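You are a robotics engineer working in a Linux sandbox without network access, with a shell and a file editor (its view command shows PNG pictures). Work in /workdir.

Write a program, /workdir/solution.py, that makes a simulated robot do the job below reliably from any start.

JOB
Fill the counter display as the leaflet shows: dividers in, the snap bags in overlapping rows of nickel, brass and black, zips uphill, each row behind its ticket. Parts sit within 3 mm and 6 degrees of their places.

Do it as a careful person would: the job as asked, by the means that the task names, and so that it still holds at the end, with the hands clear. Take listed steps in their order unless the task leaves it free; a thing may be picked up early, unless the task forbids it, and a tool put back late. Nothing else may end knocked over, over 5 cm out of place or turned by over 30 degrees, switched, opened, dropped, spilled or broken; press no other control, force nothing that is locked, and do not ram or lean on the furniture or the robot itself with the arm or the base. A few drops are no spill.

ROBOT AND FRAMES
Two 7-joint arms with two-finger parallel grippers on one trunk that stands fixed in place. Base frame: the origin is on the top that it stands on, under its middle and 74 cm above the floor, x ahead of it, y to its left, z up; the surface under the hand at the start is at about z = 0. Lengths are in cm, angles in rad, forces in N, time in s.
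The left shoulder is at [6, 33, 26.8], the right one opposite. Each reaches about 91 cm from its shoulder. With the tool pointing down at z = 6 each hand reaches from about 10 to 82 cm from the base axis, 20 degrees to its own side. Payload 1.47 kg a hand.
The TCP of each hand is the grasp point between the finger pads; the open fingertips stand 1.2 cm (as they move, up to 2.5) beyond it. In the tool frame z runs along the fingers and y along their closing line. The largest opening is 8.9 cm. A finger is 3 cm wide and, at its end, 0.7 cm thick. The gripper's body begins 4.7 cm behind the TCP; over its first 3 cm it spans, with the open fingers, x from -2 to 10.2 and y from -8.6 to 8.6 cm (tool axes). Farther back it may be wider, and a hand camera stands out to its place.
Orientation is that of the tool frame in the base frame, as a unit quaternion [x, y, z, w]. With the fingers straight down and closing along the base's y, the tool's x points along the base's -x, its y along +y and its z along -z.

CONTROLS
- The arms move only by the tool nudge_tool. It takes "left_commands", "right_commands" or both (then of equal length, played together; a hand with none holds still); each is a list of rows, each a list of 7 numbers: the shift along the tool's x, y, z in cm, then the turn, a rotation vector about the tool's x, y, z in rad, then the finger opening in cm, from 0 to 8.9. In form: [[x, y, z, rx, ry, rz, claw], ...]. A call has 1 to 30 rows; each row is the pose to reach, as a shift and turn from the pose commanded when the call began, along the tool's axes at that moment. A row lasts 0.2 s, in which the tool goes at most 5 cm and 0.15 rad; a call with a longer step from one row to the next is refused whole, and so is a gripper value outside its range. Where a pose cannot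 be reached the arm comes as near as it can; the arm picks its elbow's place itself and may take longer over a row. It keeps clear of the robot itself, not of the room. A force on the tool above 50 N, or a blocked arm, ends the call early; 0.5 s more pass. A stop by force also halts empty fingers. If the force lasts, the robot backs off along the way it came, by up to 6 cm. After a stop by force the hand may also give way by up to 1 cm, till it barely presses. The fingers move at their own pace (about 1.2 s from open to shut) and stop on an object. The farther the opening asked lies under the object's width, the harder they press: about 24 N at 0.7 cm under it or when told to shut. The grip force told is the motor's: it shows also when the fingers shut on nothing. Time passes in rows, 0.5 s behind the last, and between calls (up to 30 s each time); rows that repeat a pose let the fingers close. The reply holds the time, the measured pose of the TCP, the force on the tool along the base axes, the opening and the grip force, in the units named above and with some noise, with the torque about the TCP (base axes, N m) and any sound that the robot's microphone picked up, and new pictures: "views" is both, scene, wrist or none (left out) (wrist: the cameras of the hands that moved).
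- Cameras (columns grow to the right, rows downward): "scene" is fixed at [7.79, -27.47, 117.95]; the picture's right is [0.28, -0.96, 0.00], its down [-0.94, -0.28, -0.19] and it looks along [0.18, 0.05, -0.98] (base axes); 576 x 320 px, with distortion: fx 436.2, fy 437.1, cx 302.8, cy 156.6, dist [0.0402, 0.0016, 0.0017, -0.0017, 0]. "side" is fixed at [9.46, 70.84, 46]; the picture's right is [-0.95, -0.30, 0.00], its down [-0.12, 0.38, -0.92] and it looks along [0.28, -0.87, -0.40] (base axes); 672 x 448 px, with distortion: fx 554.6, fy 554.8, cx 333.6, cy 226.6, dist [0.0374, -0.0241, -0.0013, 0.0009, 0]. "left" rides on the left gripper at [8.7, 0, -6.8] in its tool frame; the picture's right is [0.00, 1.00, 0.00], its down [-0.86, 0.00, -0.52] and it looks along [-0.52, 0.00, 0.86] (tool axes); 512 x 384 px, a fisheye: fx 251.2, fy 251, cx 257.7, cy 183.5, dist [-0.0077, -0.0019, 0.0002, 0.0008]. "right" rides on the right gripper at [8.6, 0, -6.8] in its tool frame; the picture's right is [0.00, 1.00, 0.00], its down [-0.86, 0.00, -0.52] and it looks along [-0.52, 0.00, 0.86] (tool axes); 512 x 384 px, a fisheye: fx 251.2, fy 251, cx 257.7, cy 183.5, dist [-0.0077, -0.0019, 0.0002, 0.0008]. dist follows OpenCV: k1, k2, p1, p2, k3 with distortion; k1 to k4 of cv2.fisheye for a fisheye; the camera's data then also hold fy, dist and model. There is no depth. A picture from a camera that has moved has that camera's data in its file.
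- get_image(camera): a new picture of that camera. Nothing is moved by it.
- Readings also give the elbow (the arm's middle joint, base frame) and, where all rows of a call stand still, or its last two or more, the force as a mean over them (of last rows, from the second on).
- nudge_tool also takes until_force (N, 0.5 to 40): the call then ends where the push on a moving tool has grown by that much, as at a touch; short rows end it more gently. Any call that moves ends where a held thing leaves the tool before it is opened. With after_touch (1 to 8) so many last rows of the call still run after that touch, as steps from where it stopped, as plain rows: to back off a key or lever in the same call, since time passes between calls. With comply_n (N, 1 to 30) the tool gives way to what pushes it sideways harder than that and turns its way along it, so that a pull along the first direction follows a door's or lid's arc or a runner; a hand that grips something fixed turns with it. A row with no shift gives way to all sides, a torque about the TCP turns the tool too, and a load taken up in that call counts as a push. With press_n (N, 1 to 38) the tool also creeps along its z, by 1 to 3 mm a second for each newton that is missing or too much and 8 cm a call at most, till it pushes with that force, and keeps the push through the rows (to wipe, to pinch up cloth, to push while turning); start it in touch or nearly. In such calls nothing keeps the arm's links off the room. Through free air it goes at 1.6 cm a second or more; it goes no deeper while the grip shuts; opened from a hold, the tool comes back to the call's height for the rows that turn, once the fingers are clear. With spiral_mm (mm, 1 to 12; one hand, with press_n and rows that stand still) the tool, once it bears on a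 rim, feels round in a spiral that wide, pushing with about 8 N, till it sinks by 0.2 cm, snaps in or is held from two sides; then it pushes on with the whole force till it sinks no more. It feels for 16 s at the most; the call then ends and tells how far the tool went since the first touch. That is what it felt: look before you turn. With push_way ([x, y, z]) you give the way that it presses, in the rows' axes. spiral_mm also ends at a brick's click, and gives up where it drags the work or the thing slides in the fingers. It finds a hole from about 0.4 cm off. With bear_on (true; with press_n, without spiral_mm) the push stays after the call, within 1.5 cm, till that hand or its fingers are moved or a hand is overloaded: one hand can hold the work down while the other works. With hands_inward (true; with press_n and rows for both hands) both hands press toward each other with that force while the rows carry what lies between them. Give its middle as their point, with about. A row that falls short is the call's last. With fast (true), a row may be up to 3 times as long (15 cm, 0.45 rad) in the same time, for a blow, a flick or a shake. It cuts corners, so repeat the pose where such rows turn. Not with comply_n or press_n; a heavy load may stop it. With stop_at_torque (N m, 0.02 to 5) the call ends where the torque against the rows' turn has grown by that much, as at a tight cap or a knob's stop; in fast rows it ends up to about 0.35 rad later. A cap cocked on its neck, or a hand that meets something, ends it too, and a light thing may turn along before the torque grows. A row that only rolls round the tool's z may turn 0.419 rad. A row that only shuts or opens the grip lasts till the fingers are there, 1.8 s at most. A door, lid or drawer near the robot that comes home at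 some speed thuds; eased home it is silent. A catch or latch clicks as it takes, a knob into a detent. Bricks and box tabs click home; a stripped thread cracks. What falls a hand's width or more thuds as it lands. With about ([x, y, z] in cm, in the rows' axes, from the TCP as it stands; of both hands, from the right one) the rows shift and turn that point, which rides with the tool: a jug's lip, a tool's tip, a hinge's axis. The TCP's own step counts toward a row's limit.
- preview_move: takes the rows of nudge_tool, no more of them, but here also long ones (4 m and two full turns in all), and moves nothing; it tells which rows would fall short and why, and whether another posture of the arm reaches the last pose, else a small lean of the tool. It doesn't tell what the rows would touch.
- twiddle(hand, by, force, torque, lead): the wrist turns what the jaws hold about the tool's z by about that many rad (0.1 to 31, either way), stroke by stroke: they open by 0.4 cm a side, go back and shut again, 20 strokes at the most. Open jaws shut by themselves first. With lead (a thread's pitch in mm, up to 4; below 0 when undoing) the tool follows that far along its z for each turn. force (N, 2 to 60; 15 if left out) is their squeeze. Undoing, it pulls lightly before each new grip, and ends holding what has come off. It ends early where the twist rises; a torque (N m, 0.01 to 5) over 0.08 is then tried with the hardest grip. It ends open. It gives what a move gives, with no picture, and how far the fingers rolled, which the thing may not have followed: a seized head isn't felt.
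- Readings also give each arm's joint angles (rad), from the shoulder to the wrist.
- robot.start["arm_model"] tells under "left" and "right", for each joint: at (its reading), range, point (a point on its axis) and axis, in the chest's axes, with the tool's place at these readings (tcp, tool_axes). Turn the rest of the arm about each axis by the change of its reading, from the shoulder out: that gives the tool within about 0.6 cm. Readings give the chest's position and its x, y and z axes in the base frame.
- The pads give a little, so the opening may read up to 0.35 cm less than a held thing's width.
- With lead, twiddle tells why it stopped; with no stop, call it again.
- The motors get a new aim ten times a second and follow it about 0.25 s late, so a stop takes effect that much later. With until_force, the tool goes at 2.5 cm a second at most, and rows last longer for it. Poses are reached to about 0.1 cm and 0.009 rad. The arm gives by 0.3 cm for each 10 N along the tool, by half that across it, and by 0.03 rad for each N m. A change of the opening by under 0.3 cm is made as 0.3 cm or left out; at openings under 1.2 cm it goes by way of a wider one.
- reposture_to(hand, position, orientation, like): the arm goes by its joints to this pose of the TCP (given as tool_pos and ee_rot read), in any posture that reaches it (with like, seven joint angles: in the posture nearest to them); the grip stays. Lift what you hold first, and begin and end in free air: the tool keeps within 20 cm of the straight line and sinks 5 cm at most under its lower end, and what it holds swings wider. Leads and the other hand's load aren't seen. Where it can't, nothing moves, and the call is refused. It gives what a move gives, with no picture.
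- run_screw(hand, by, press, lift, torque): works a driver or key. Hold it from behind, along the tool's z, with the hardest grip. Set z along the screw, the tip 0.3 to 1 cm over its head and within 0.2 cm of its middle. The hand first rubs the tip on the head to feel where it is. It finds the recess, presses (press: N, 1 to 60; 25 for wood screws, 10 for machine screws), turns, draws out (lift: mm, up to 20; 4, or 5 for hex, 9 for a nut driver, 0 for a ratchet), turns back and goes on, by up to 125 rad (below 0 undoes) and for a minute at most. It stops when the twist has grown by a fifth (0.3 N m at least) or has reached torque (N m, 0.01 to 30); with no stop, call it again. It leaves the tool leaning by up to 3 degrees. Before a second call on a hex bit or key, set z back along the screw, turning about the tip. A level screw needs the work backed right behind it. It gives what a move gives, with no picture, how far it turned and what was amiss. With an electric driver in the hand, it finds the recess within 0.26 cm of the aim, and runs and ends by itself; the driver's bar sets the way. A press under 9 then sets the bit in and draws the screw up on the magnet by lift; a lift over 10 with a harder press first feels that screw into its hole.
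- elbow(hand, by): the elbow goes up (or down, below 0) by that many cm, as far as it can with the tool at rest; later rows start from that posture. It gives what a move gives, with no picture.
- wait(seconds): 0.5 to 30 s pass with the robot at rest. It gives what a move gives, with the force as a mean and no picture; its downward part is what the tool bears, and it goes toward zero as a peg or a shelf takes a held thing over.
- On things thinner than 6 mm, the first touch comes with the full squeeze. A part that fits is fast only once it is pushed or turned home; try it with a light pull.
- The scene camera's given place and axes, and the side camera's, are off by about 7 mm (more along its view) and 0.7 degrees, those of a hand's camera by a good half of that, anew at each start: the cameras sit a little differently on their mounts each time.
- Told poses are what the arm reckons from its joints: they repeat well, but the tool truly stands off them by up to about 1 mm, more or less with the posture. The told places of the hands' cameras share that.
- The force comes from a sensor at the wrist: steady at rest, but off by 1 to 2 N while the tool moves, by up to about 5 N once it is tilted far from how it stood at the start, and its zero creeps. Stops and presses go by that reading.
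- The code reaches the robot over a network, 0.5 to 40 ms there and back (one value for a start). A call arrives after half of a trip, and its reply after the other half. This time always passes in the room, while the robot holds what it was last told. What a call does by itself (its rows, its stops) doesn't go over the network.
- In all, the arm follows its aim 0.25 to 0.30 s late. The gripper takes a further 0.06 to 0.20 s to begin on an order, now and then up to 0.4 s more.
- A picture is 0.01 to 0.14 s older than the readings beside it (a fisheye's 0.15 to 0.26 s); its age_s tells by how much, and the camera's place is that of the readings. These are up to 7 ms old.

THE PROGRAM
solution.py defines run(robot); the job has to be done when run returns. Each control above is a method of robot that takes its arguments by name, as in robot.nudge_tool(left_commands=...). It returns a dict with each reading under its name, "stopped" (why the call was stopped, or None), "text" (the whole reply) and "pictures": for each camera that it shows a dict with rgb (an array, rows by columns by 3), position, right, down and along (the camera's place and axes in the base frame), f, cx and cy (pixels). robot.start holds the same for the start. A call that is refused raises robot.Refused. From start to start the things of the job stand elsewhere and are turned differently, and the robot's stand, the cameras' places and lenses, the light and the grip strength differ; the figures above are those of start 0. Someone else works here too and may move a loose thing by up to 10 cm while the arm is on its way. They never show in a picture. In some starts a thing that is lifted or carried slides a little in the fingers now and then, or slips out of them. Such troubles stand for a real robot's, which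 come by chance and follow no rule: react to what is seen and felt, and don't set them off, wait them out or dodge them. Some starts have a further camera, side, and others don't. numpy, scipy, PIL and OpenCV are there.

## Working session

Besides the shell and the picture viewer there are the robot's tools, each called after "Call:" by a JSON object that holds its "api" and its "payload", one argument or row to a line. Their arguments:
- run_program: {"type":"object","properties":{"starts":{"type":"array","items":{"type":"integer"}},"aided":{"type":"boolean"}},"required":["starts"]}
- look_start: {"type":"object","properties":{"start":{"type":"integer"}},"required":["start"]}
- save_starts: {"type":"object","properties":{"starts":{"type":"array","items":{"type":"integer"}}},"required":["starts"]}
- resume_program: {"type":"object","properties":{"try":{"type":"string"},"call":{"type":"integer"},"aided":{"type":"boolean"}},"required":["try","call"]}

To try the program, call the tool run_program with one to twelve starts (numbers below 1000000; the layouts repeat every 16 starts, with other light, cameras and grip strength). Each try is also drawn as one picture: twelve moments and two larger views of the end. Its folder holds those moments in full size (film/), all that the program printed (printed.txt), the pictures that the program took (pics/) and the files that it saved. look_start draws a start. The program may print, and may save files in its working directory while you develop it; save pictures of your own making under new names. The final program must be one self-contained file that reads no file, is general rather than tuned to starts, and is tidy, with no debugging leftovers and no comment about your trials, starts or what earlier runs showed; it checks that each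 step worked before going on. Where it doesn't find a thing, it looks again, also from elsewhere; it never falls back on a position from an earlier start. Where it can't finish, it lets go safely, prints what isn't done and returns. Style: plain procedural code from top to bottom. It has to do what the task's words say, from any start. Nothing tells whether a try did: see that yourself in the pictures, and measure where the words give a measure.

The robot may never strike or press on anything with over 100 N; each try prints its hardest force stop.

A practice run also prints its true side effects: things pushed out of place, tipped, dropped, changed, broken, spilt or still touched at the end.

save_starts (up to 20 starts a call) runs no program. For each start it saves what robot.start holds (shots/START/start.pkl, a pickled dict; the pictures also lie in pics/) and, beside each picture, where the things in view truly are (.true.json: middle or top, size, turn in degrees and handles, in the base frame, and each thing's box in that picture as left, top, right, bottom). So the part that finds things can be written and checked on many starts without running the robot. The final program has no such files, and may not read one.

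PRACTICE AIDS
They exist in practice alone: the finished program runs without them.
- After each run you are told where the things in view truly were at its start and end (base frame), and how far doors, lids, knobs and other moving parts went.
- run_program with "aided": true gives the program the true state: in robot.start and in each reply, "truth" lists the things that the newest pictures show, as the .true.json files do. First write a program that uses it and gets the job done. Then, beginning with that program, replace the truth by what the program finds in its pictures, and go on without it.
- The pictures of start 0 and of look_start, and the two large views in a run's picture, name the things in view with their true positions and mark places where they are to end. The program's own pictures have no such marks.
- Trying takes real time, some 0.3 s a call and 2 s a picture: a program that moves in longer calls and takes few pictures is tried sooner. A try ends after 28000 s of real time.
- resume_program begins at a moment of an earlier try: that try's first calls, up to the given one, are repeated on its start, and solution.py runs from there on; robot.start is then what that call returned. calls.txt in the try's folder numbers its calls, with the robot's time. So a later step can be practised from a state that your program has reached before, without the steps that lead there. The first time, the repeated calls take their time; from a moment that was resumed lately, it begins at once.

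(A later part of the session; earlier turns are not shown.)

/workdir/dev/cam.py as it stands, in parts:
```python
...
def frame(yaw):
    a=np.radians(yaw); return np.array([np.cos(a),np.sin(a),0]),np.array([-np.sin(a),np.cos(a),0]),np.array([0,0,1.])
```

```bash
cd /workdir
cd dev; cat > p1_geom.py <<'E'
"""Fill the counter display: dividers, three tiers of snap bags from the back, then the tickets.

Lengths are in cm and angles in rad. A pose is a pair (position, rotation matrix).
The display's frame has x to the right, y uphill and z up, seen from its ticket side.
"""
import cv2
import numpy as np
from scipy import ndimage
from scipy.optimize import least_squares, minimize
from scipy.spatial import ConvexHull
from scipy.spatial.transform import Rotation

HANDS = ('left', 'right')
FINISHES = ('nickel', 'brass', 'black')
X, Y, Z = np.eye(3)

# The display.
LANE_X = {'nickel': -8.27, 'brass': 0.0, 'black': 8.27}
SLOT_X = 4.136
SLOPE = np.arctan(0.409)
RAMP_Y = (-9.36, -3.53, 2.30, 11.05)
STRIP_Y = (-4.02, 1.83, 10.40)
FLOOR_Z = 0.4
POCKET_Y, POCKET_Z = -10.64, 1.54


# ---------------------------------------------------------------- geometry

def turn(axis, angle):
    x, y, z = axis
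    k = np.array([[0, -z, y], [z, 0, -x], [-y, x, 0]])
    return np.eye(3) + np.sin(angle) * k + (1 - np.cos(angle)) * k @ k


def rotvec(rot):
    return Rotation.from_matrix(rot).as_rotvec()


def rotmat(vector):
    angle = np.linalg.norm(vector)
    return turn(vector / angle, angle) if angle > 1e-12 else np.eye(3)


def wrap(angle, period=2 * np.pi):
    return (angle + period / 2) % period - period / 2


def flat_pose(x, y, yaw, z=0.0):
    return np.array([x, y, z], float), turn(Z, yaw)


def yaw_of(rot):
    return np.arctan2(rot[1, 0], rot[0, 0])


def apply(pose, points):
    return np.asarray(points, float) @ pose[1].T + pose[0]


def chain(first, second):
    return apply(first, second[0]), first[1] @ second[1]


def invert(pose):
    return -pose[0] @ pose[1], pose[1].T


def shifted(pose, shift):
    return pose[0] + shift, pose[1]


def apart(a, b):
    return np.hypot(a[0] - b[0], a[1] - b[1])


def tool_down(heading, pitch=0.0):
    """Fingers down, the camera looking toward heading; pitch swings the fingers that way too."""
    return turn(Z, heading) @ turn(Y, -pitch) @ np.diag([-1.0, 1.0, -1.0])


def corners(xs, ys, zs):
    return np.array([[x, y, z] for x in xs for y in ys for z in zs], float)


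def solid(points):
    """The planes of the convex hull of the points."""
    return np.unique(ConvexHull(points).equations.round(6), axis=0)


def placed(pose, planes):
    normals = planes[:, :3] @ pose[1].T
    return np.c_[normals, planes[:, 3] - normals @ pose[0]]


def clearance(points, solids):
    return min([(points @ s[:, :3].T + s[:, 3]).max(-1).min() for s in solids], default=99.0)


def hidden(eye, points, solids):
    """Which points have one of the solids between them and the eye."""
    way = eye - points
    reach = np.linalg.norm(way, axis=-1)
    way = way / reach[..., None]
    out = np.zeros(points.shape[:-1], bool)
    for s in solids:
        rate = way @ s[:, :3].T
        rate = np.where(np.abs(rate) < 1e-9, 1e-9, rate)
        t = -(points @ s[:, :3].T + s[:, 3]) / rate
        enter = np.maximum(np.where(rate < 0, t, -1e9).max(-1), 0)
        leave = np.minimum(np.where(rate > 0, t, 1e9).min(-1), reach)
        out |= leave > enter + 0.06
    return out


E
cat > p2_arm.py <<'E'
# ---------------------------------------------------------------- arms

CARRY_FLOOR = 7.5
HIGH = 33.0
# Posture families: the joint that is held, its value, a seed for the wrist's bend, and a cost.
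FAMILIES = ((2, 0.0, 1.2, 0.0), (4, 2.5, -0.7, 0.5), (4, -2.5, -0.7, 0.5), (2, 0.7, 1.2, 0.7), (2, -0.7, 1.2, 0.7),
            (4, 2.0, -0.9, 1.0), (4, -2.0, -0.9, 1.0), (4, 2.85, -0.5, 0.6), (4, -2.85, -0.5, 0.6))


class Unfinished(Exception):
    """A step can't be carried out as things stand."""


def read_arm(start, hand):
    model = start['arm_model'][hand]
    chest = np.array(start['chest position'], float), np.array(start['chest axes'], float).T
    axes = np.array(model['axis']) @ chest[1].T
    tool = apply(chest, model['tcp']), Rotation.from_matrix(chest[1] @ np.array(model['tool_axes']).T).as_matrix()
    points = apply(chest, model['point'])
    return {'zero': np.array(model['at']), 'range': np.array(model['range']), 'points': points, 'tool': tool,
            'axes': axes / np.linalg.norm(axes, axis=1)[:, None], 'base': points[0] * [1, 1, 0]}


def forward(arm, joints):
    rot, shift = np.eye(3), np.zeros(3)
    points, axes = np.zeros((7, 3)), np.zeros((7, 3))
    for i in range(7):
        points[i], axes[i] = rot @ arm['points'][i] + shift, rot @ arm['axes'][i]
        rot = rot @ turn(arm['axes'][i], joints[i] - arm['zero'][i])
        shift = points[i] - rot @ arm['points'][i]
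    return chain((shift, rot), arm['tool']), points, axes


def inverse(arm, pose, seed, held_joint):
    """Joints that reach the pose from the seed with one joint held, or None."""
    joints = np.array(seed, float)
    free = [i for i in range(7) if i != held_joint]
    for _ in range(30):
        (p, rot), points, axes = forward(arm, joints)
        miss = np.r_[(pose[0] - p) / 30, rotvec(pose[1] @ rot.T)]
        if np.abs(miss).max() < 3e-4:
            joints[[0, 2, 4, 6]] = wrap(joints[[0, 2, 4, 6]])
            return joints
        jac = np.r_[np.cross(axes, p - points).T / 30, axes.T][:, free]
        step = np.linalg.solve(jac.T @ jac + 1e-4 * np.eye(6), jac.T @ miss)
        joints[free] += step * min(1, 0.4 / np.abs(step).max())
    return None


def family_seed(arm, pose, family):
    joint, value, bend, _ = family
    wrist = pose[0] - 22 * pose[1][:, 2] - arm['base']
    seed = np.array([0, -0.6 + np.hypot(*wrist[:2]) / 45, 0, 3.4 - np.hypot(*wrist[:2]) / 32, 0, bend, 0])
    seed[joint] = value
    now = forward(arm, seed)[0][0] - arm['base']
    seed[0] = wrap(np.arctan2(wrist[1], wrist[0]) - np.arctan2(now[1], now[0])) * np.sign(arm['axes'][0][2])
    rest = forward(arm, seed)[0][1].T @ pose[1]
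    seed[6] = np.arctan2(rest[1, 0] - rest[0, 1], rest[0, 0] + rest[1, 1])
    seed[6] *= np.sign(arm['axes'][6] @ arm['tool'][1][:, 2])
    return seed


def strain(arm, joints):
    """How near a posture is to a joint's end or to a singular pose; inf where it is unusable."""
    if joints is None:
        return np.inf
    margin = np.minimum(joints - arm['range'][:, 0], arm['range'][:, 1] - joints)
    if margin.min() < 0.04 or joints[3] < 0.6 or joints[1] < -1.35 or abs(joints[0]) > 2.3:
        return np.inf
    return (3 * np.exp(-margin / 0.07).sum() + 4 * np.exp(-(joints[5] / 0.27) ** 2)
            + 3 * np.exp(-(joints[3] - 0.6) / 0.15) + 2 * max(0, -joints[1] - 0.9))


def fingertip(gap):
    """How far the fingertips stand beyond the TCP at this opening."""
    return np.sqrt(5.5 ** 2 - (gap / 2 - 0.894) ** 2) - 3.0


def hand_points(gap):
    """Points on the outside of the fingers, knuckles, body, camera and wrist, in the tool's frame."""
    g, tip = gap / 2, fingertip(gap)
    rings = [(1.5, g + 0.75, tip), (1.5, g + 0.9, tip - 2.5), (1.7, g + 1.6, tip - 4.3), (1.3, g + 4.1, tip - 6.1),
             (2.2, 5.6, -4.7), (3.6, 6.0, -9), (4, 4, -15), (4.5, 4.5, -21), (5.5, 5.5, -27)]
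    points = [corners((-a, 0, a), (-b, b), (z,)) for a, b, z in rings]
    camera = [corners((x,), (-1.9, 1.9), (z,)) for x, z in ((7.3, -7.5), (10.1, -5.9), (11.7, -8.5))]
    return np.vstack(points + camera + [corners((-4.5, 4.5), (0,), (-15, -21, -27))])


def stand_solids(st):
    """The camera post between the arms and the arms' own columns."""
    ring = np.array([[np.cos(a), np.sin(a), 0] for a in np.arange(8) * np.pi / 4])
    columns = [solid(np.r_[st['arms'][h]['base'] + 6.3 * ring, st['arms'][h]['base'] + 5 * ring + 33 * Z])
               for h in HANDS]
    return columns + [solid(np.r_[5.3 * ring, 5.3 * ring + 6 * Z]), solid(corners((-11, 8.5), (-3, 3), (8, 12.5))),
                      solid(np.r_[2.5 * ring, 2.5 * ring + [-14, 0, 65]])]


def tall_solids(st):
    return st['stand'] + st['leaflets']


def postures(st, hand, poses, gap, solids):
    """Postures that take the hand through the poses with local moves, as (cost, joints at the first, held joint)."""
    arm = st['arms'][hand]
    room = min(clearance(apply(pose, hand_points(gap)), solids) for pose in poses)
    if room < 0 or any(apart(pose[0] - 24 * pose[1][:, 2], arm['base']) > 73 for pose in poses):
        return []
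    found = []
    for family in FAMILIES:
        if len(found) >= 2 and family[3] > min(f[0] for f in found):
            continue
        path = [inverse(arm, poses[0], family_seed(arm, poses[0], family), family[0])]
        for pose in poses[1:]:
            path.append(None if path[-1] is None else inverse(arm, pose, path[-1], family[0]))
        cost = max(strain(arm, joints) for joints in path)
        if cost < np.inf and np.ptp(path, axis=0).max() < 1.3:
            found.append((cost + family[3], path[0], family[0]))
    return sorted([(cost + 2 * np.exp(-room / 0.7), q, j) for cost, q, j in found], key=lambda f: f[0])


def joints_now(st, hand):
    return np.array(st['now'][hand + '_joint angles'])


def pose_now(st, hand):
    now = st['now']
    return np.array(now[hand + '_tool_pos'], float), Rotation.from_quat(now[hand + '_ee_rot']).as_matrix()


def effort(a, b):
    return 0.12 * np.abs(a - b).max() + 0.05 * np.abs(a - b).sum()


def slide(st, hand, pose, step=3.0, gap=None, **guard):
    """Move the tool straight to the pose. Returns why the move was stopped, or None."""
    if gap is not None:
        st['gap'][hand] = float(gap)
    while True:
        start = st['aim'][hand]
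        shift, rot = chain(invert(start), pose)
        spin = rotvec(rot)
        count = int(np.ceil(max(1, np.linalg.norm(shift) / step, np.linalg.norm(spin) / min(0.12, step * 0.15))))
        parts = np.arange(1, min(count, 30) + 1) / count
        rows = [[*map(float, np.r_[shift, spin] * part), st['gap'][hand]] for part in parts]
        st['now'] = st['robot'].nudge_tool(**{hand + '_commands': rows}, **guard)
        stopped, now = st['now']['stopped'], pose_now(st, hand)
        part = parts[-1]
        if stopped:
            part = apply(invert(start), now[0]) @ shift / max(shift @ shift, 1e-6) if shift @ shift > 0.01 else 0
        st['aim'][hand] = chain(start, (shift * part, rotmat(spin * part)))
        if np.linalg.norm(st['aim'][hand][0] - now[0]) > 0.6:
            st['aim'][hand] = now
            return stopped or 'fell short'
        if stopped or count <= 30:
            return stopped


def set_gap(st, hand, gap):
    """Open or shut the fingers. Returns the opening that they reach."""
    st['gap'][hand] = float(gap)
    st['now'] = st['robot'].nudge_tool(**{hand + '_commands': [[0, 0, 0, 0, 0, 0, float(gap)]]})
    return st['now'][hand + '_finger_gap']


def other(hand):
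    return HANDS[1 - HANDS.index(hand)]


def swing_is_clear(st, hand, a, b, points):
    """Whether the hand and its load keep off the tall things and above the low ones between two postures."""
    arm, solids = st['arms'][hand], tall_solids(st)
    count = 4 + int(6 * np.abs(a - b).max())
    poses = [forward(arm, a + (b - a) * t)[0] for t in np.linspace(0, 1, count)]
    clouds = [apply(pose, points) for pose in poses]
    low = np.array([cloud[:, 2].min() for cloud in clouds])
    room = np.array([clearance(cloud, solids) for cloud in clouds])
    line = np.linspace(poses[0][0], poses[-1][0], 20)
    stray = max(np.linalg.norm(line - pose[0], axis=1).min() for pose in poses)
    floor = CARRY_FLOOR if st['surveyed'] else HIGH - 5
    return (low.min() > min(floor, low[0] - 0.2, low[-1] - 0.2) and room.min() > min(2, room[0] - 0.2, room[-1] - 0.2)
            and stray < 17 and max(pose[0][2] for pose in poses) < max(poses[0][0][2], poses[-1][0][2]) + 12)


def route(st, hand, pose, goal, held_joint, points):
    """Postures that lead clear of everything from where the arm is to the goal, or None."""
    arm, here, start = st['arms'][hand], st['aim'][hand], joints_now(st, hand)
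    for height in (0, 15, 21, 28, HIGH + 4):
        stops = [start]
        for t in np.linspace(0, 1, 6):
            seed = start + (goal - start) * t
            point = here[0] + (pose[0] - here[0]) * t
            point[2] = max(point[2], height)
            for joint in (held_joint, 6 - held_joint):
                joints = inverse(arm, (point, forward(arm, seed)[0][1]), seed, joint)
                if strain(arm, joints) < np.inf and np.abs(joints - seed).max() < 1:
                    stops.append(joints)
                    break
        stops.append(goal)
        path, at = [], 0
        while at is not None and at < len(stops) - 1:
            at = next((k for k in range(len(stops) - 1, at, -1)
                       if swing_is_clear(st, hand, stops[at], stops[k], points)), None)
            path.append(at)
        if at is not None:
            return [stops[k] for k in path]
    return None


def travel(st, hand, pose, options, load=None):
    """Take the hand through free air to the pose, in the best of the given postures. Returns whether it got there."""
    robot, arm = st['robot'], st['arms'][hand]
    points = hand_points(st['now'][hand + '_finger_gap'])
    if load is not None:
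        points = np.vstack([points, load])
    for _, goal, held_joint in sorted(options, key=lambda o: o[0] + effort(o[1], joints_now(st, hand)))[:4]:
        for joints in route(st, hand, pose, goal, held_joint, points) or []:
            stop = pose if joints is goal else forward(arm, joints)[0]
            try:
                st['now'] = robot.reposture_to(hand=hand, position=stop[0].tolist(), like=joints.tolist(),
                                               orientation=Rotation.from_matrix(stop[1]).as_quat().tolist())
            except robot.Refused:
                break
            arrived = np.linalg.norm(pose_now(st, hand)[0] - stop[0]) < 0.6 and not st['now']['stopped']
            st['aim'][hand] = stop if arrived else pose_now(st, hand)
            if not arrived:
                return False
            if joints is goal:
                return True
    return False


def go(st, hand, pose, load=None):
    return travel(st, hand, pose, postures(st, hand, [pose], st['now'][hand + '_finger_gap'], tall_solids(st)), load)


def rise(st, hand, height):
    here = st['aim'][hand]
    if here[0][2] < height - 0.2:
        slide(st, hand, shifted(here, (height - here[0][2]) * Z))


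def park(st, hand):
    """Swing an arm out to its own side, above everything on the table."""
    if st['parked'][hand]:
        return
    base = st['arms'][hand]['base']
    side = np.sign(base[1])
    rise(st, hand, 12)
    spot = base + [16, 32 * side, HIGH]
    tries = [(spot, tool_down(side * heading)) for heading in (0, -1.5, 3, -3)]
    options = [(o[0] + effort(o[1], joints_now(st, hand)), pose, o) for pose in tries
               for o in postures(st, hand, [pose], 8.9, tall_solids(st))[:1]]
    st['parked'][hand] = any(travel(st, hand, pose, [o]) for _, pose, o in sorted(options, key=lambda o: o[0]))


def take_over(st, hand):
    park(st, other(hand))
    st['parked'][hand] = False


E
cat > p3_cam.py <<'E'
# ---------------------------------------------------------------- cameras

def make_view(picture):
    axes = Rotation.from_matrix(np.stack([picture['right'], picture['down'], picture['along']], 1)).as_matrix()
    camera = np.array(picture['position'], float), axes
    return {'rgb': np.ascontiguousarray(picture['rgb']), 'told': camera, 'camera': camera, 'hand': None,
            'focal': np.array([picture['f'], picture.get('fy', picture['f'])]),
            'centre': np.array([picture['cx'], picture['cy']]), 'fisheye': picture.get('model') == 'fisheye',
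            'dist': np.r_[picture.get('dist', []), np.zeros(5)]}


def remount(view, mount):
    """Apply a hand camera's mounting error (shift and turn in its own axes) to a view."""
    view['camera'] = chain(view['told'], (mount[:3], rotmat(mount[3:])))
    return view


def hand_view(st, hand, picture):
    view = make_view(picture)
    view.update(hand=hand, gap=st['now'][hand + '_finger_gap'], tool=chain(view['told'], invert(st['lens'][hand])))
    return remount(view, st['mount'][hand])


def snap(st, hand):
    """A picture from a hand's camera, once the arm has come to rest."""
    st['now'] = st['robot'].wait(seconds=0.5)
    return hand_view(st, hand, st['robot'].get_image(camera=hand)['pictures'][hand])


def project(view, points):
    q = (points - view['camera'][0]) @ view['camera'][1]
    k = view['dist']
    if view['fisheye']:
        r = np.hypot(q[..., 0], q[..., 1]) + 1e-12
        angle = np.arctan2(r, q[..., 2])
        a2 = angle * angle
        xy = q[..., :2] * (angle * (1 + a2 * (k[0] + a2 * (k[1] + a2 * (k[2] + a2 * k[3])))) / r)[..., None]
    else:
        a, b = (np.clip(q[..., i] / np.maximum(q[..., 2], 1e-3), -1.2, 1.2) for i in (0, 1))
        r2 = a * a + b * b
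        s = 1 + r2 * (k[0] + r2 * (k[1] + r2 * k[4]))
        xy = np.stack([a * s + 2 * k[2] * a * b + k[3] * (r2 + 2 * a * a),
                       b * s + k[2] * (r2 + 2 * b * b) + 2 * k[3] * a * b], -1)
    return view['centre'] + view['focal'] * xy


def sample(image, pixels, fill=0):
    pixels = np.asarray(pixels, np.float32)
    flat = pixels.reshape(-1, pixels.shape[-2], 2)
    out = cv2.remap(image, flat[..., 0], flat[..., 1], cv2.INTER_LINEAR, borderValue=fill)
    return out.reshape(pixels.shape[:-1] + image.shape[2:])


def open_pixels(view):
    """1 where the picture shows the room, 0 outside the lens's circle and where the hand itself is."""
    if 'open' not in view:
        height, width = view['rgb'].shape[:2]
        mask = np.zeros((height, width), np.uint8)
        mask[2:-2, 2:-2] = 1
        if view['hand']:
            rows, cols = np.mgrid[:height, :width]
            mask[np.hypot(cols - width / 2, rows - height / 2) > 0.485 * width] = 0
            g, tip = view['gap'] / 2, fingertip(view['gap'])
            parts = [corners((-2, 0, 2.4), np.linspace(-6, 6, 7), (-4.4, -7))]
            for side in (-1, 1):
                parts.append(corners((-1.8, 1.9), (side * (g - 0.15), side * (g + 1.05)), (tip + 0.15, tip - 6)))
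                parts.append(np.r_[corners((-1.8, 2.1), (side * (g - 0.6), side * (g + 1.8)), (tip - 3.7, tip - 7)),
                                   corners((-1.5, 1.8), (side * (g + 5),), (tip - 5.6, tip - 8))])
            for part in parts:
                outline = project(view, apply(view['tool'], part)).astype(np.float32)
                cv2.fillConvexPoly(mask, cv2.convexHull(outline).round().astype(np.int32), 0)
        view['open'] = mask.astype(np.float32)
    return view['open']


def look_pose(st, hand, target, distance, heading, pitch):
    """The tool's pose that puts the target on the camera's axis."""
    rot = tool_down(heading, pitch)
    eye, axes = st['lens'][hand]
    return np.asarray(target, float) - rot @ (eye + distance * axes[:, 2]), rot


def look(st, hand, target, distance, headings=None, pitch=-0.45):
    """Picture the target from the easiest of the headings. Returns the view, or None."""
    headings = np.arange(8) * np.pi / 4 if headings is None else headings
    gap, here = st['now'][hand + '_finger_gap'], joints_now(st, hand)
    for lean in (pitch, pitch + 0.35, pitch + 0.7):
        options = []
        for heading in headings:
            pose = look_pose(st, hand, target, distance, heading, lean)
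            pose[0][2] = max(pose[0][2], CARRY_FLOOR + 2.5 if st['surveyed'] else HIGH)
            found = postures(st, hand, [pose], gap, tall_solids(st))
            if found:
                options.append((min(o[0] + effort(o[1], here) for o in found), pose, found))
        for _, pose, found in sorted(options, key=lambda o: o[0])[:3]:
            take_over(st, hand)
            if travel(st, hand, pose, found):
                return snap(st, hand)
    return None


def begin(robot):
    start = robot.start
    st = {'robot': robot, 'now': start, 'arms': {h: read_arm(start, h) for h in HANDS}, 'leaflets': [],
          'surveyed': False, 'parked': dict.fromkeys(HANDS, False), 'gap': dict.fromkeys(HANDS, 8.9),
          'mount': {h: np.zeros(6) for h in HANDS}}
    st['aim'] = {h: pose_now(st, h) for h in HANDS}
    st['lens'] = {h: chain(invert(st['aim'][h]), make_view(start['pictures'][h])['told']) for h in HANDS}
    st['stand'] = stand_solids(st)
    return st


E
cat > dbg.py <<'E'
import pickle, time
LOG=[]
def keep(tag,view,**kw):
    if view is not None:
        LOG.append(dict(tag=tag,view={k:v for k,v in view.items() if k in ('rgb','told','camera','hand','focal','centre','fisheye','dist','gap','tool')},**kw))
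def dump(): pickle.dump(LOG,open('log.pkl','wb'))
def spy(robot):
    TR={}
    def wrapm(name):
        f=getattr(robot,name)
        def g(**k):
            try: r=f(**k)
            except robot.Refused as e:
                print('  REFUSED',name,str(e)[:200]); raise
            if r.get('stopped') and 'as was asked' not in r['stopped']: print('  STOP',name,r.get('time_s'),r['stopped'][:200])
            if name=='get_image' and 'truth' in r: TR['last']=r['truth']
            return r
        setattr(robot,name,g)
    for n in ('nudge_tool','reposture_to','get_image'): wrapm(n)
    return TR
E
cat > e5.py <<'E'
def run(robot):
    TR=spy(robot)
    st=begin(robot); T={}
    for t in robot.start['truth']: T.setdefault(t['name'],[]).append(t)
    d=np.array(T['counter display'][0]['centre'])
    for n,p in robot.start['pictures'].items(): keep('start_'+n,hand_view(st,n,p) if n in HANDS else make_view(p),truth=robot.start['truth'])
    for h in HANDS: rise(st,h,HIGH)
    h=min(HANDS,key=lambda h:apart(d,st['arms'][h]['base']))
    for off in ([0,0,0],[0,28,0],[5,-28,0]):
        v=look(st,h,d+off,42); keep('survey',v,truth=TR.get('last')); print('survey',v is not None,st['now']['time_s'],joints_now(st,h))
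        for t in TR['last']:
            if 'leaflet' in t['name']: T[t['name']]=[t]
    st['surveyed']=True
    for n in T:
        if 'leaflet' in n:
            t=T[n][0]; st['leaflets'].append(placed(flat_pose(*t['centre'][:2],np.radians(t['yaw'])),solid(np.array([[x,y,z] for x in(-21,21) for y,z in((-9.65,0),(5,26.5),(9.65,0))]))))
    if not st['leaflets']: st['leaflets'].append(solid(np.array([[d[0]+x,d[1]+y,z] for y in(-28,28) for x,z in((19,0),(34,26.5),(39,0))])))
    for f in FINISHES:
        for b in T[f+' snap bag']:
            c=np.array(b['centre']); a=np.radians(b['yaw']+90); c=c-1.3*np.array([np.cos(a),np.sin(a),0])
            t0=time.time()
            v=look(st,h,c,17,[a,a+np.pi]) or look(st,other(h),c,17,[a,a+np.pi]); keep('bagtop',v,truth=TR.get('last'),bag=b)
            print(f,c.round(1),v and v['hand'],st['now']['time_s'],joints_now(st,h),'real %.1f'%(time.time()-t0))
            if v is None: continue
            hd=np.arctan2(-v['tool'][1][1,0],-v['tool'][1][0,0])
            if go(st,v['hand'],(c*[1,1,0]+9*Z,tool_down(hd))): keep('bagpre',snap(st,v['hand']),truth=TR.get('last'),bag=b)
            else: print('  no pre')
    dump()
E
cat p1_geom.py p2_arm.py p3_cam.py dbg.py e5.py > ../solution.py
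```

```text
(no output)
```

Call:
{"api": "run_program", "payload": {
  "starts": [24,19],
  "aided": true
}}

```text
start 24: the program ran to its end; ended at 90 s after 79 calls; force stops 0; side effects: none; picture: runs/007_start24/film.png
truly, at the start (base frame, cm): counter display middle [36.7, -20.9, 2.3], turned -91.0 degrees; nickel snap bag middle [18.3, -1.3, 0.9], turned -85.0 degrees; nickel snap bag middle [40.8, 8.6, 0.9], turned -74.0 degrees; nickel snap bag middle [18.6, -57.1, 0.9], turned -85.0 degrees; brass snap bag middle [14.1, 18.1, 0.9], turned -65.0 degrees; brass snap bag middle [37.5, -2.7, 0.9], turned -85.0 degrees; brass snap bag middle [17.8, -30.7, 0.9], turned -91.0 degrees; black snap bag middle [25.5, 10.3, 0.9], turned -96.0 degrees; black snap bag middle [43.3, 19.3, 0.9], turned -114.0 degrees; black snap bag middle [24.4, -48.3, 0.9], turned -117.0 degrees; row divider middle [43.3, -49.6, 2.7], turned -23.0 degrees; row divider middle [46.7, -51.0, 2.7], turned -23.0 degrees; nickel ticket middle [33.5, -55.8, 2.2], turned -90.0 degrees; brass ticket middle [33.5, -40.2, 2.2], turned -90.0 degrees; black ticket middle [33.5, -48.0, 2.2], turned -90.0 degrees; ticket rest middle [33.5, -48.0, 0.8], turned -90.0 degrees
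truly, at the end (base frame, cm): counter display middle [36.7, -20.9, 2.3], turned -91.0 degrees; nickel snap bag middle [18.3, -1.3, 0.9], turned -85.0 degrees; nickel snap bag middle [40.8, 8.6, 0.9], turned -74.0 degrees; nickel snap bag middle [18.6, -57.1, 0.9], turned -85.0 degrees; brass snap bag middle [14.1, 18.1, 0.9], turned -65.0 degrees; brass snap bag middle [37.5, -2.7, 0.9], turned -85.0 degrees; brass snap bag middle [17.8, -30.7, 0.9], turned -91.0 degrees; black snap bag middle [25.5, 10.3, 0.9], turned -96.0 degrees; black snap bag middle [43.3, 19.3, 0.9], turned -114.0 degrees; black snap bag middle [24.4, -48.3, 0.9], turned -117.0 degrees; row divider middle [43.3, -49.6, 2.7], turned -23.0 degrees; row divider middle [46.7, -51.0, 2.7], turned -23.0 degrees; nickel ticket middle [33.5, -55.8, 2.2], turned -90.0 degrees; brass ticket middle [33.5, -40.2, 2.2], turned -90.0 degrees; black ticket middle [33.5, -48.0, 2.2], turned -90.0 degrees; ticket rest middle [33.5, -48.0, 0.8], turned -90.0 degrees
survey True 9.2 [ 0.688 -0.3   -0.021  2.03  -0.358  1.693  2.246]
survey True 11.9 [ 1.108  0.192  0.03   1.508 -0.424  1.602  1.948]
survey True 15.1 [-0.157 -0.106 -0.012  1.843 -0.365  1.672  2.203]
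nickel [17.  -1.4  0.9] right 22.2 [ 0.494  0.03   0.466  2.409  0.38   1.04  -2.517] real 10.9
nickel [39.6  8.2  0.9] right 29.0 [ 0.737  0.764  0.047  1.292  0.175  1.485 -2.695] real 7.6
nickel [ 17.3 -57.2   0.9] right 38.3 [-1.55  -0.501 -0.007  2.941  0.62   0.84  -2.094] real 9.9
brass [12.9 17.6  0.9] right 48.3 [ 1.279  0.576 -0.037  1.618  0.354  1.292 -2.489] real 11.0
  REFUSED reposture_to it found no way there; nothing moved
  REFUSED reposture_to it found no way there; nothing moved
  no pre
brass [36.2 -2.8  0.9] right 55.9 [ 0.621  0.393  0.009  1.894  0.236  1.251 -2.719] real 7.5
  REFUSED reposture_to it found no way there; nothing moved
brass [ 16.5 -30.7   0.9] right 67.2 [ 1.691 -0.784 -1.194  2.782  2.491 -1.049 -1.991] real 14.1
  REFUSED reposture_to it found no way there; nothing moved
  REFUSED reposture_to it found no way there; nothing moved
  no pre
black [24.2 10.4  0.9] right 73.0 [ 0.906  0.367  0.045  1.958  0.424  1.087 -2.334] real 9.2
black [42.1 19.8  0.9] right 79.2 [ 0.768  0.894  0.019  1.107  0.414  1.335 -2.08 ] real 7.7
black [ 23.2 -47.7   0.9] right 88.2 [ 0.579 -0.52  -1.     2.71   2.459 -0.745 -2.534] real 10.8

start 19: the program ran to its end; ended at 115 s after 98 calls; force stops 0; side effects: none; picture: runs/007_start19/film.png
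truly, at the start (base frame, cm): counter display middle [27.7, 55.5, 2.3], turned -99.0 degrees; nickel snap bag middle [19.0, 75.0, 0.9], turned -78.0 degrees; nickel snap bag middle [33.1, 82.4, 0.9], turned -85.0 degrees; nickel snap bag middle [5.1, 20.9, 0.9], turned 91.0 degrees; brass snap bag middle [11.8, 93.4, 0.9], turned -132.0 degrees; brass snap bag middle [34.1, 74.3, 0.9], turned -97.0 degrees; brass snap bag middle [19.8, 35.7, 0.9], turned -95.0 degrees; black snap bag middle [15.1, 83.0, 0.9], turned -94.0 degrees; black snap bag middle [41.9, 91.4, 0.9], turned 102.0 degrees; black snap bag middle [18.0, 26.2, 0.9], turned -106.0 degrees; row divider middle [35.4, 25.5, 2.7], turned 7.0 degrees; row divider middle [39.0, 26.0, 2.7], turned 7.0 degrees; nickel ticket middle [28.5, 19.2, 2.2], turned -90.0 degrees; brass ticket middle [28.5, 34.8, 2.2], turned -90.0 degrees; black ticket middle [28.5, 27.0, 2.2], turned -90.0 degrees; sample board leaflet middle [51.9, -20.0, 13.3], turned -90.0 degrees
truly, at the end (base frame, cm): counter display middle [27.7, 55.5, 2.3], turned -99.0 degrees; nickel snap bag middle [19.0, 75.0, 0.9], turned -78.0 degrees; nickel snap bag middle [33.1, 82.4, 0.9], turned -85.0 degrees; nickel snap bag middle [5.1, 20.9, 0.9], turned 91.0 degrees; brass snap bag middle [11.8, 93.4, 0.9], turned -132.0 degrees; brass snap bag middle [34.1, 74.3, 0.9], turned -97.0 degrees; brass snap bag middle [19.8, 35.7, 0.9], turned -95.0 degrees; black snap bag middle [15.1, 83.0, 0.9], turned -94.0 degrees; black snap bag middle [41.9, 91.4, 0.9], turned 102.0 degrees; black snap bag middle [18.0, 26.2, 0.9], turned -106.0 degrees; row divider middle [35.4, 25.5, 2.7], turned 7.0 degrees; row divider middle [39.0, 26.0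, 2.7], turned 7.0 degrees; nickel ticket middle [28.5, 19.2, 2.2], turned -90.0 degrees; brass ticket middle [28.5, 34.8, 2.2], turned -90.0 degrees; black ticket middle [28.5, 27.0, 2.2], turned -90.0 degrees; ticket rest middle [28.5, 27.0, 0.8], turned -90.0 degrees
survey True 8.8 [-0.586 -0.241  0.003  1.955 -0.244  1.805  2.55 ]
survey True 12.7 [-0.977  0.133  0.009  1.628 -0.457  1.323  1.489]
survey True 16.5 [ 0.653 -0.876 -0.016  2.482 -0.463  1.477  1.461]
nickel [17.7 74.7  0.9] left 20.1 [-1.028  0.319 -0.049  2.016 -0.354  1.136  2.475] real 7.3
nickel [31.8 82.3  0.9] left 27.6 [-0.853  0.737 -0.084  1.358 -0.279  1.372  2.402] real 7.6
  REFUSED reposture_to it found no way there; nothing moved
  REFUSED reposture_to it found no way there; nothing moved
  REFUSED reposture_to it found no way there; nothing moved
nickel [ 6.4 20.9  0.9] None 48.6 [-1.107e+00 -4.080e-01 -3.000e-03  2.147e+00  2.000e-03  1.403e+00
 -1.253e+00] real 26.2
brass [10.8 94.3  0.9] left 54.5 [-1.342  0.452 -0.014  1.901 -0.649  0.663  1.552] real 11.2
brass [32.8 74.5  0.9] left 63.9 [-0.778  0.483 -0.016  1.768 -0.368  1.201  2.414] real 11.4
  REFUSED reposture_to it found no way there; nothing moved
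  REFUSED reposture_to it found no way there; nothing moved
  REFUSED reposture_to it found no way there; nothing moved
  REFUSED reposture_to it found no way there; nothing moved
  REFUSED reposture_to it found no way there; nothing moved
  REFUSED reposture_to it found no way there; nothing moved
  REFUSED reposture_to it found no way there; nothing moved
  REFUSED reposture_to it found no way there; nothing moved
  REFUSED reposture_to it found no way there; nothing moved
  REFUSED reposture_to it found no way there; nothing moved
brass [18.5 35.8  0.9] None 80.3 [-1.091 -0.412 -0.01   2.15  -0.009  1.401  2.044] real 22.6
black [13.8 83.1  0.9] left 83.5 [-1.169  0.396 -0.021  1.923 -0.494  1.028  2.189] real 7.0
black [43.2 91.7  0.9] left 93.1 [-1.127  0.658  0.007  1.588  0.564  0.691 -1.314] real 11.7
  REFUSED reposture_to it found no way there; nothing moved
  REFUSED reposture_to it found no way there; nothing moved
  REFUSED reposture_to it found no way there; nothing moved
  REFUSED reposture_to it found no way there; nothing moved
  REFUSED reposture_to it found no way there; nothing moved
  REFUSED reposture_to it found no way there; nothing moved
  REFUSED reposture_to it found no way there; nothing moved
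  REFUSED reposture_to it found no way there; nothing moved
  REFUSED reposture_to it found no way there; nothing moved
black [16.8 26.6  0.9] None 114.7 [-1.077 -0.412 -0.023  2.15  -0.012  1.403  0.543] real 29.6
```

```bash
cd /workdir; ls dev runs; wc -l dev/*.py
```

```text
dev:
cam.py
dbg.py
e1.py
e2.py
e3.py
e4.py
e5.py
edgefit.py
fit8.pkl
fitdisp.py
kin.py
p1_geom.py
p2_arm.py
p3_cam.py
t1.py
t2.py
t3.py
xbase.py

runs:
002_start3
003_start0
004_start8
005_start8
006_start8
007_start19
007_start24
   48 dev/cam.py
   20 dev/dbg.py
   23 dev/e1.py
   15 dev/e2.py
   32 dev/e3.py
   23 dev/e4.py
   28 dev/e5.py
   48 dev/edgefit.py
   78 dev/fitdisp.py
   35 dev/kin.py
  114 dev/p1_geom.py
  260 dev/p2_arm.py
  112 dev/p3_cam.py
   25 dev/t1.py
   20 dev/t2.py
   19 dev/t3.py
   57 dev/xbase.py
  957 total
```

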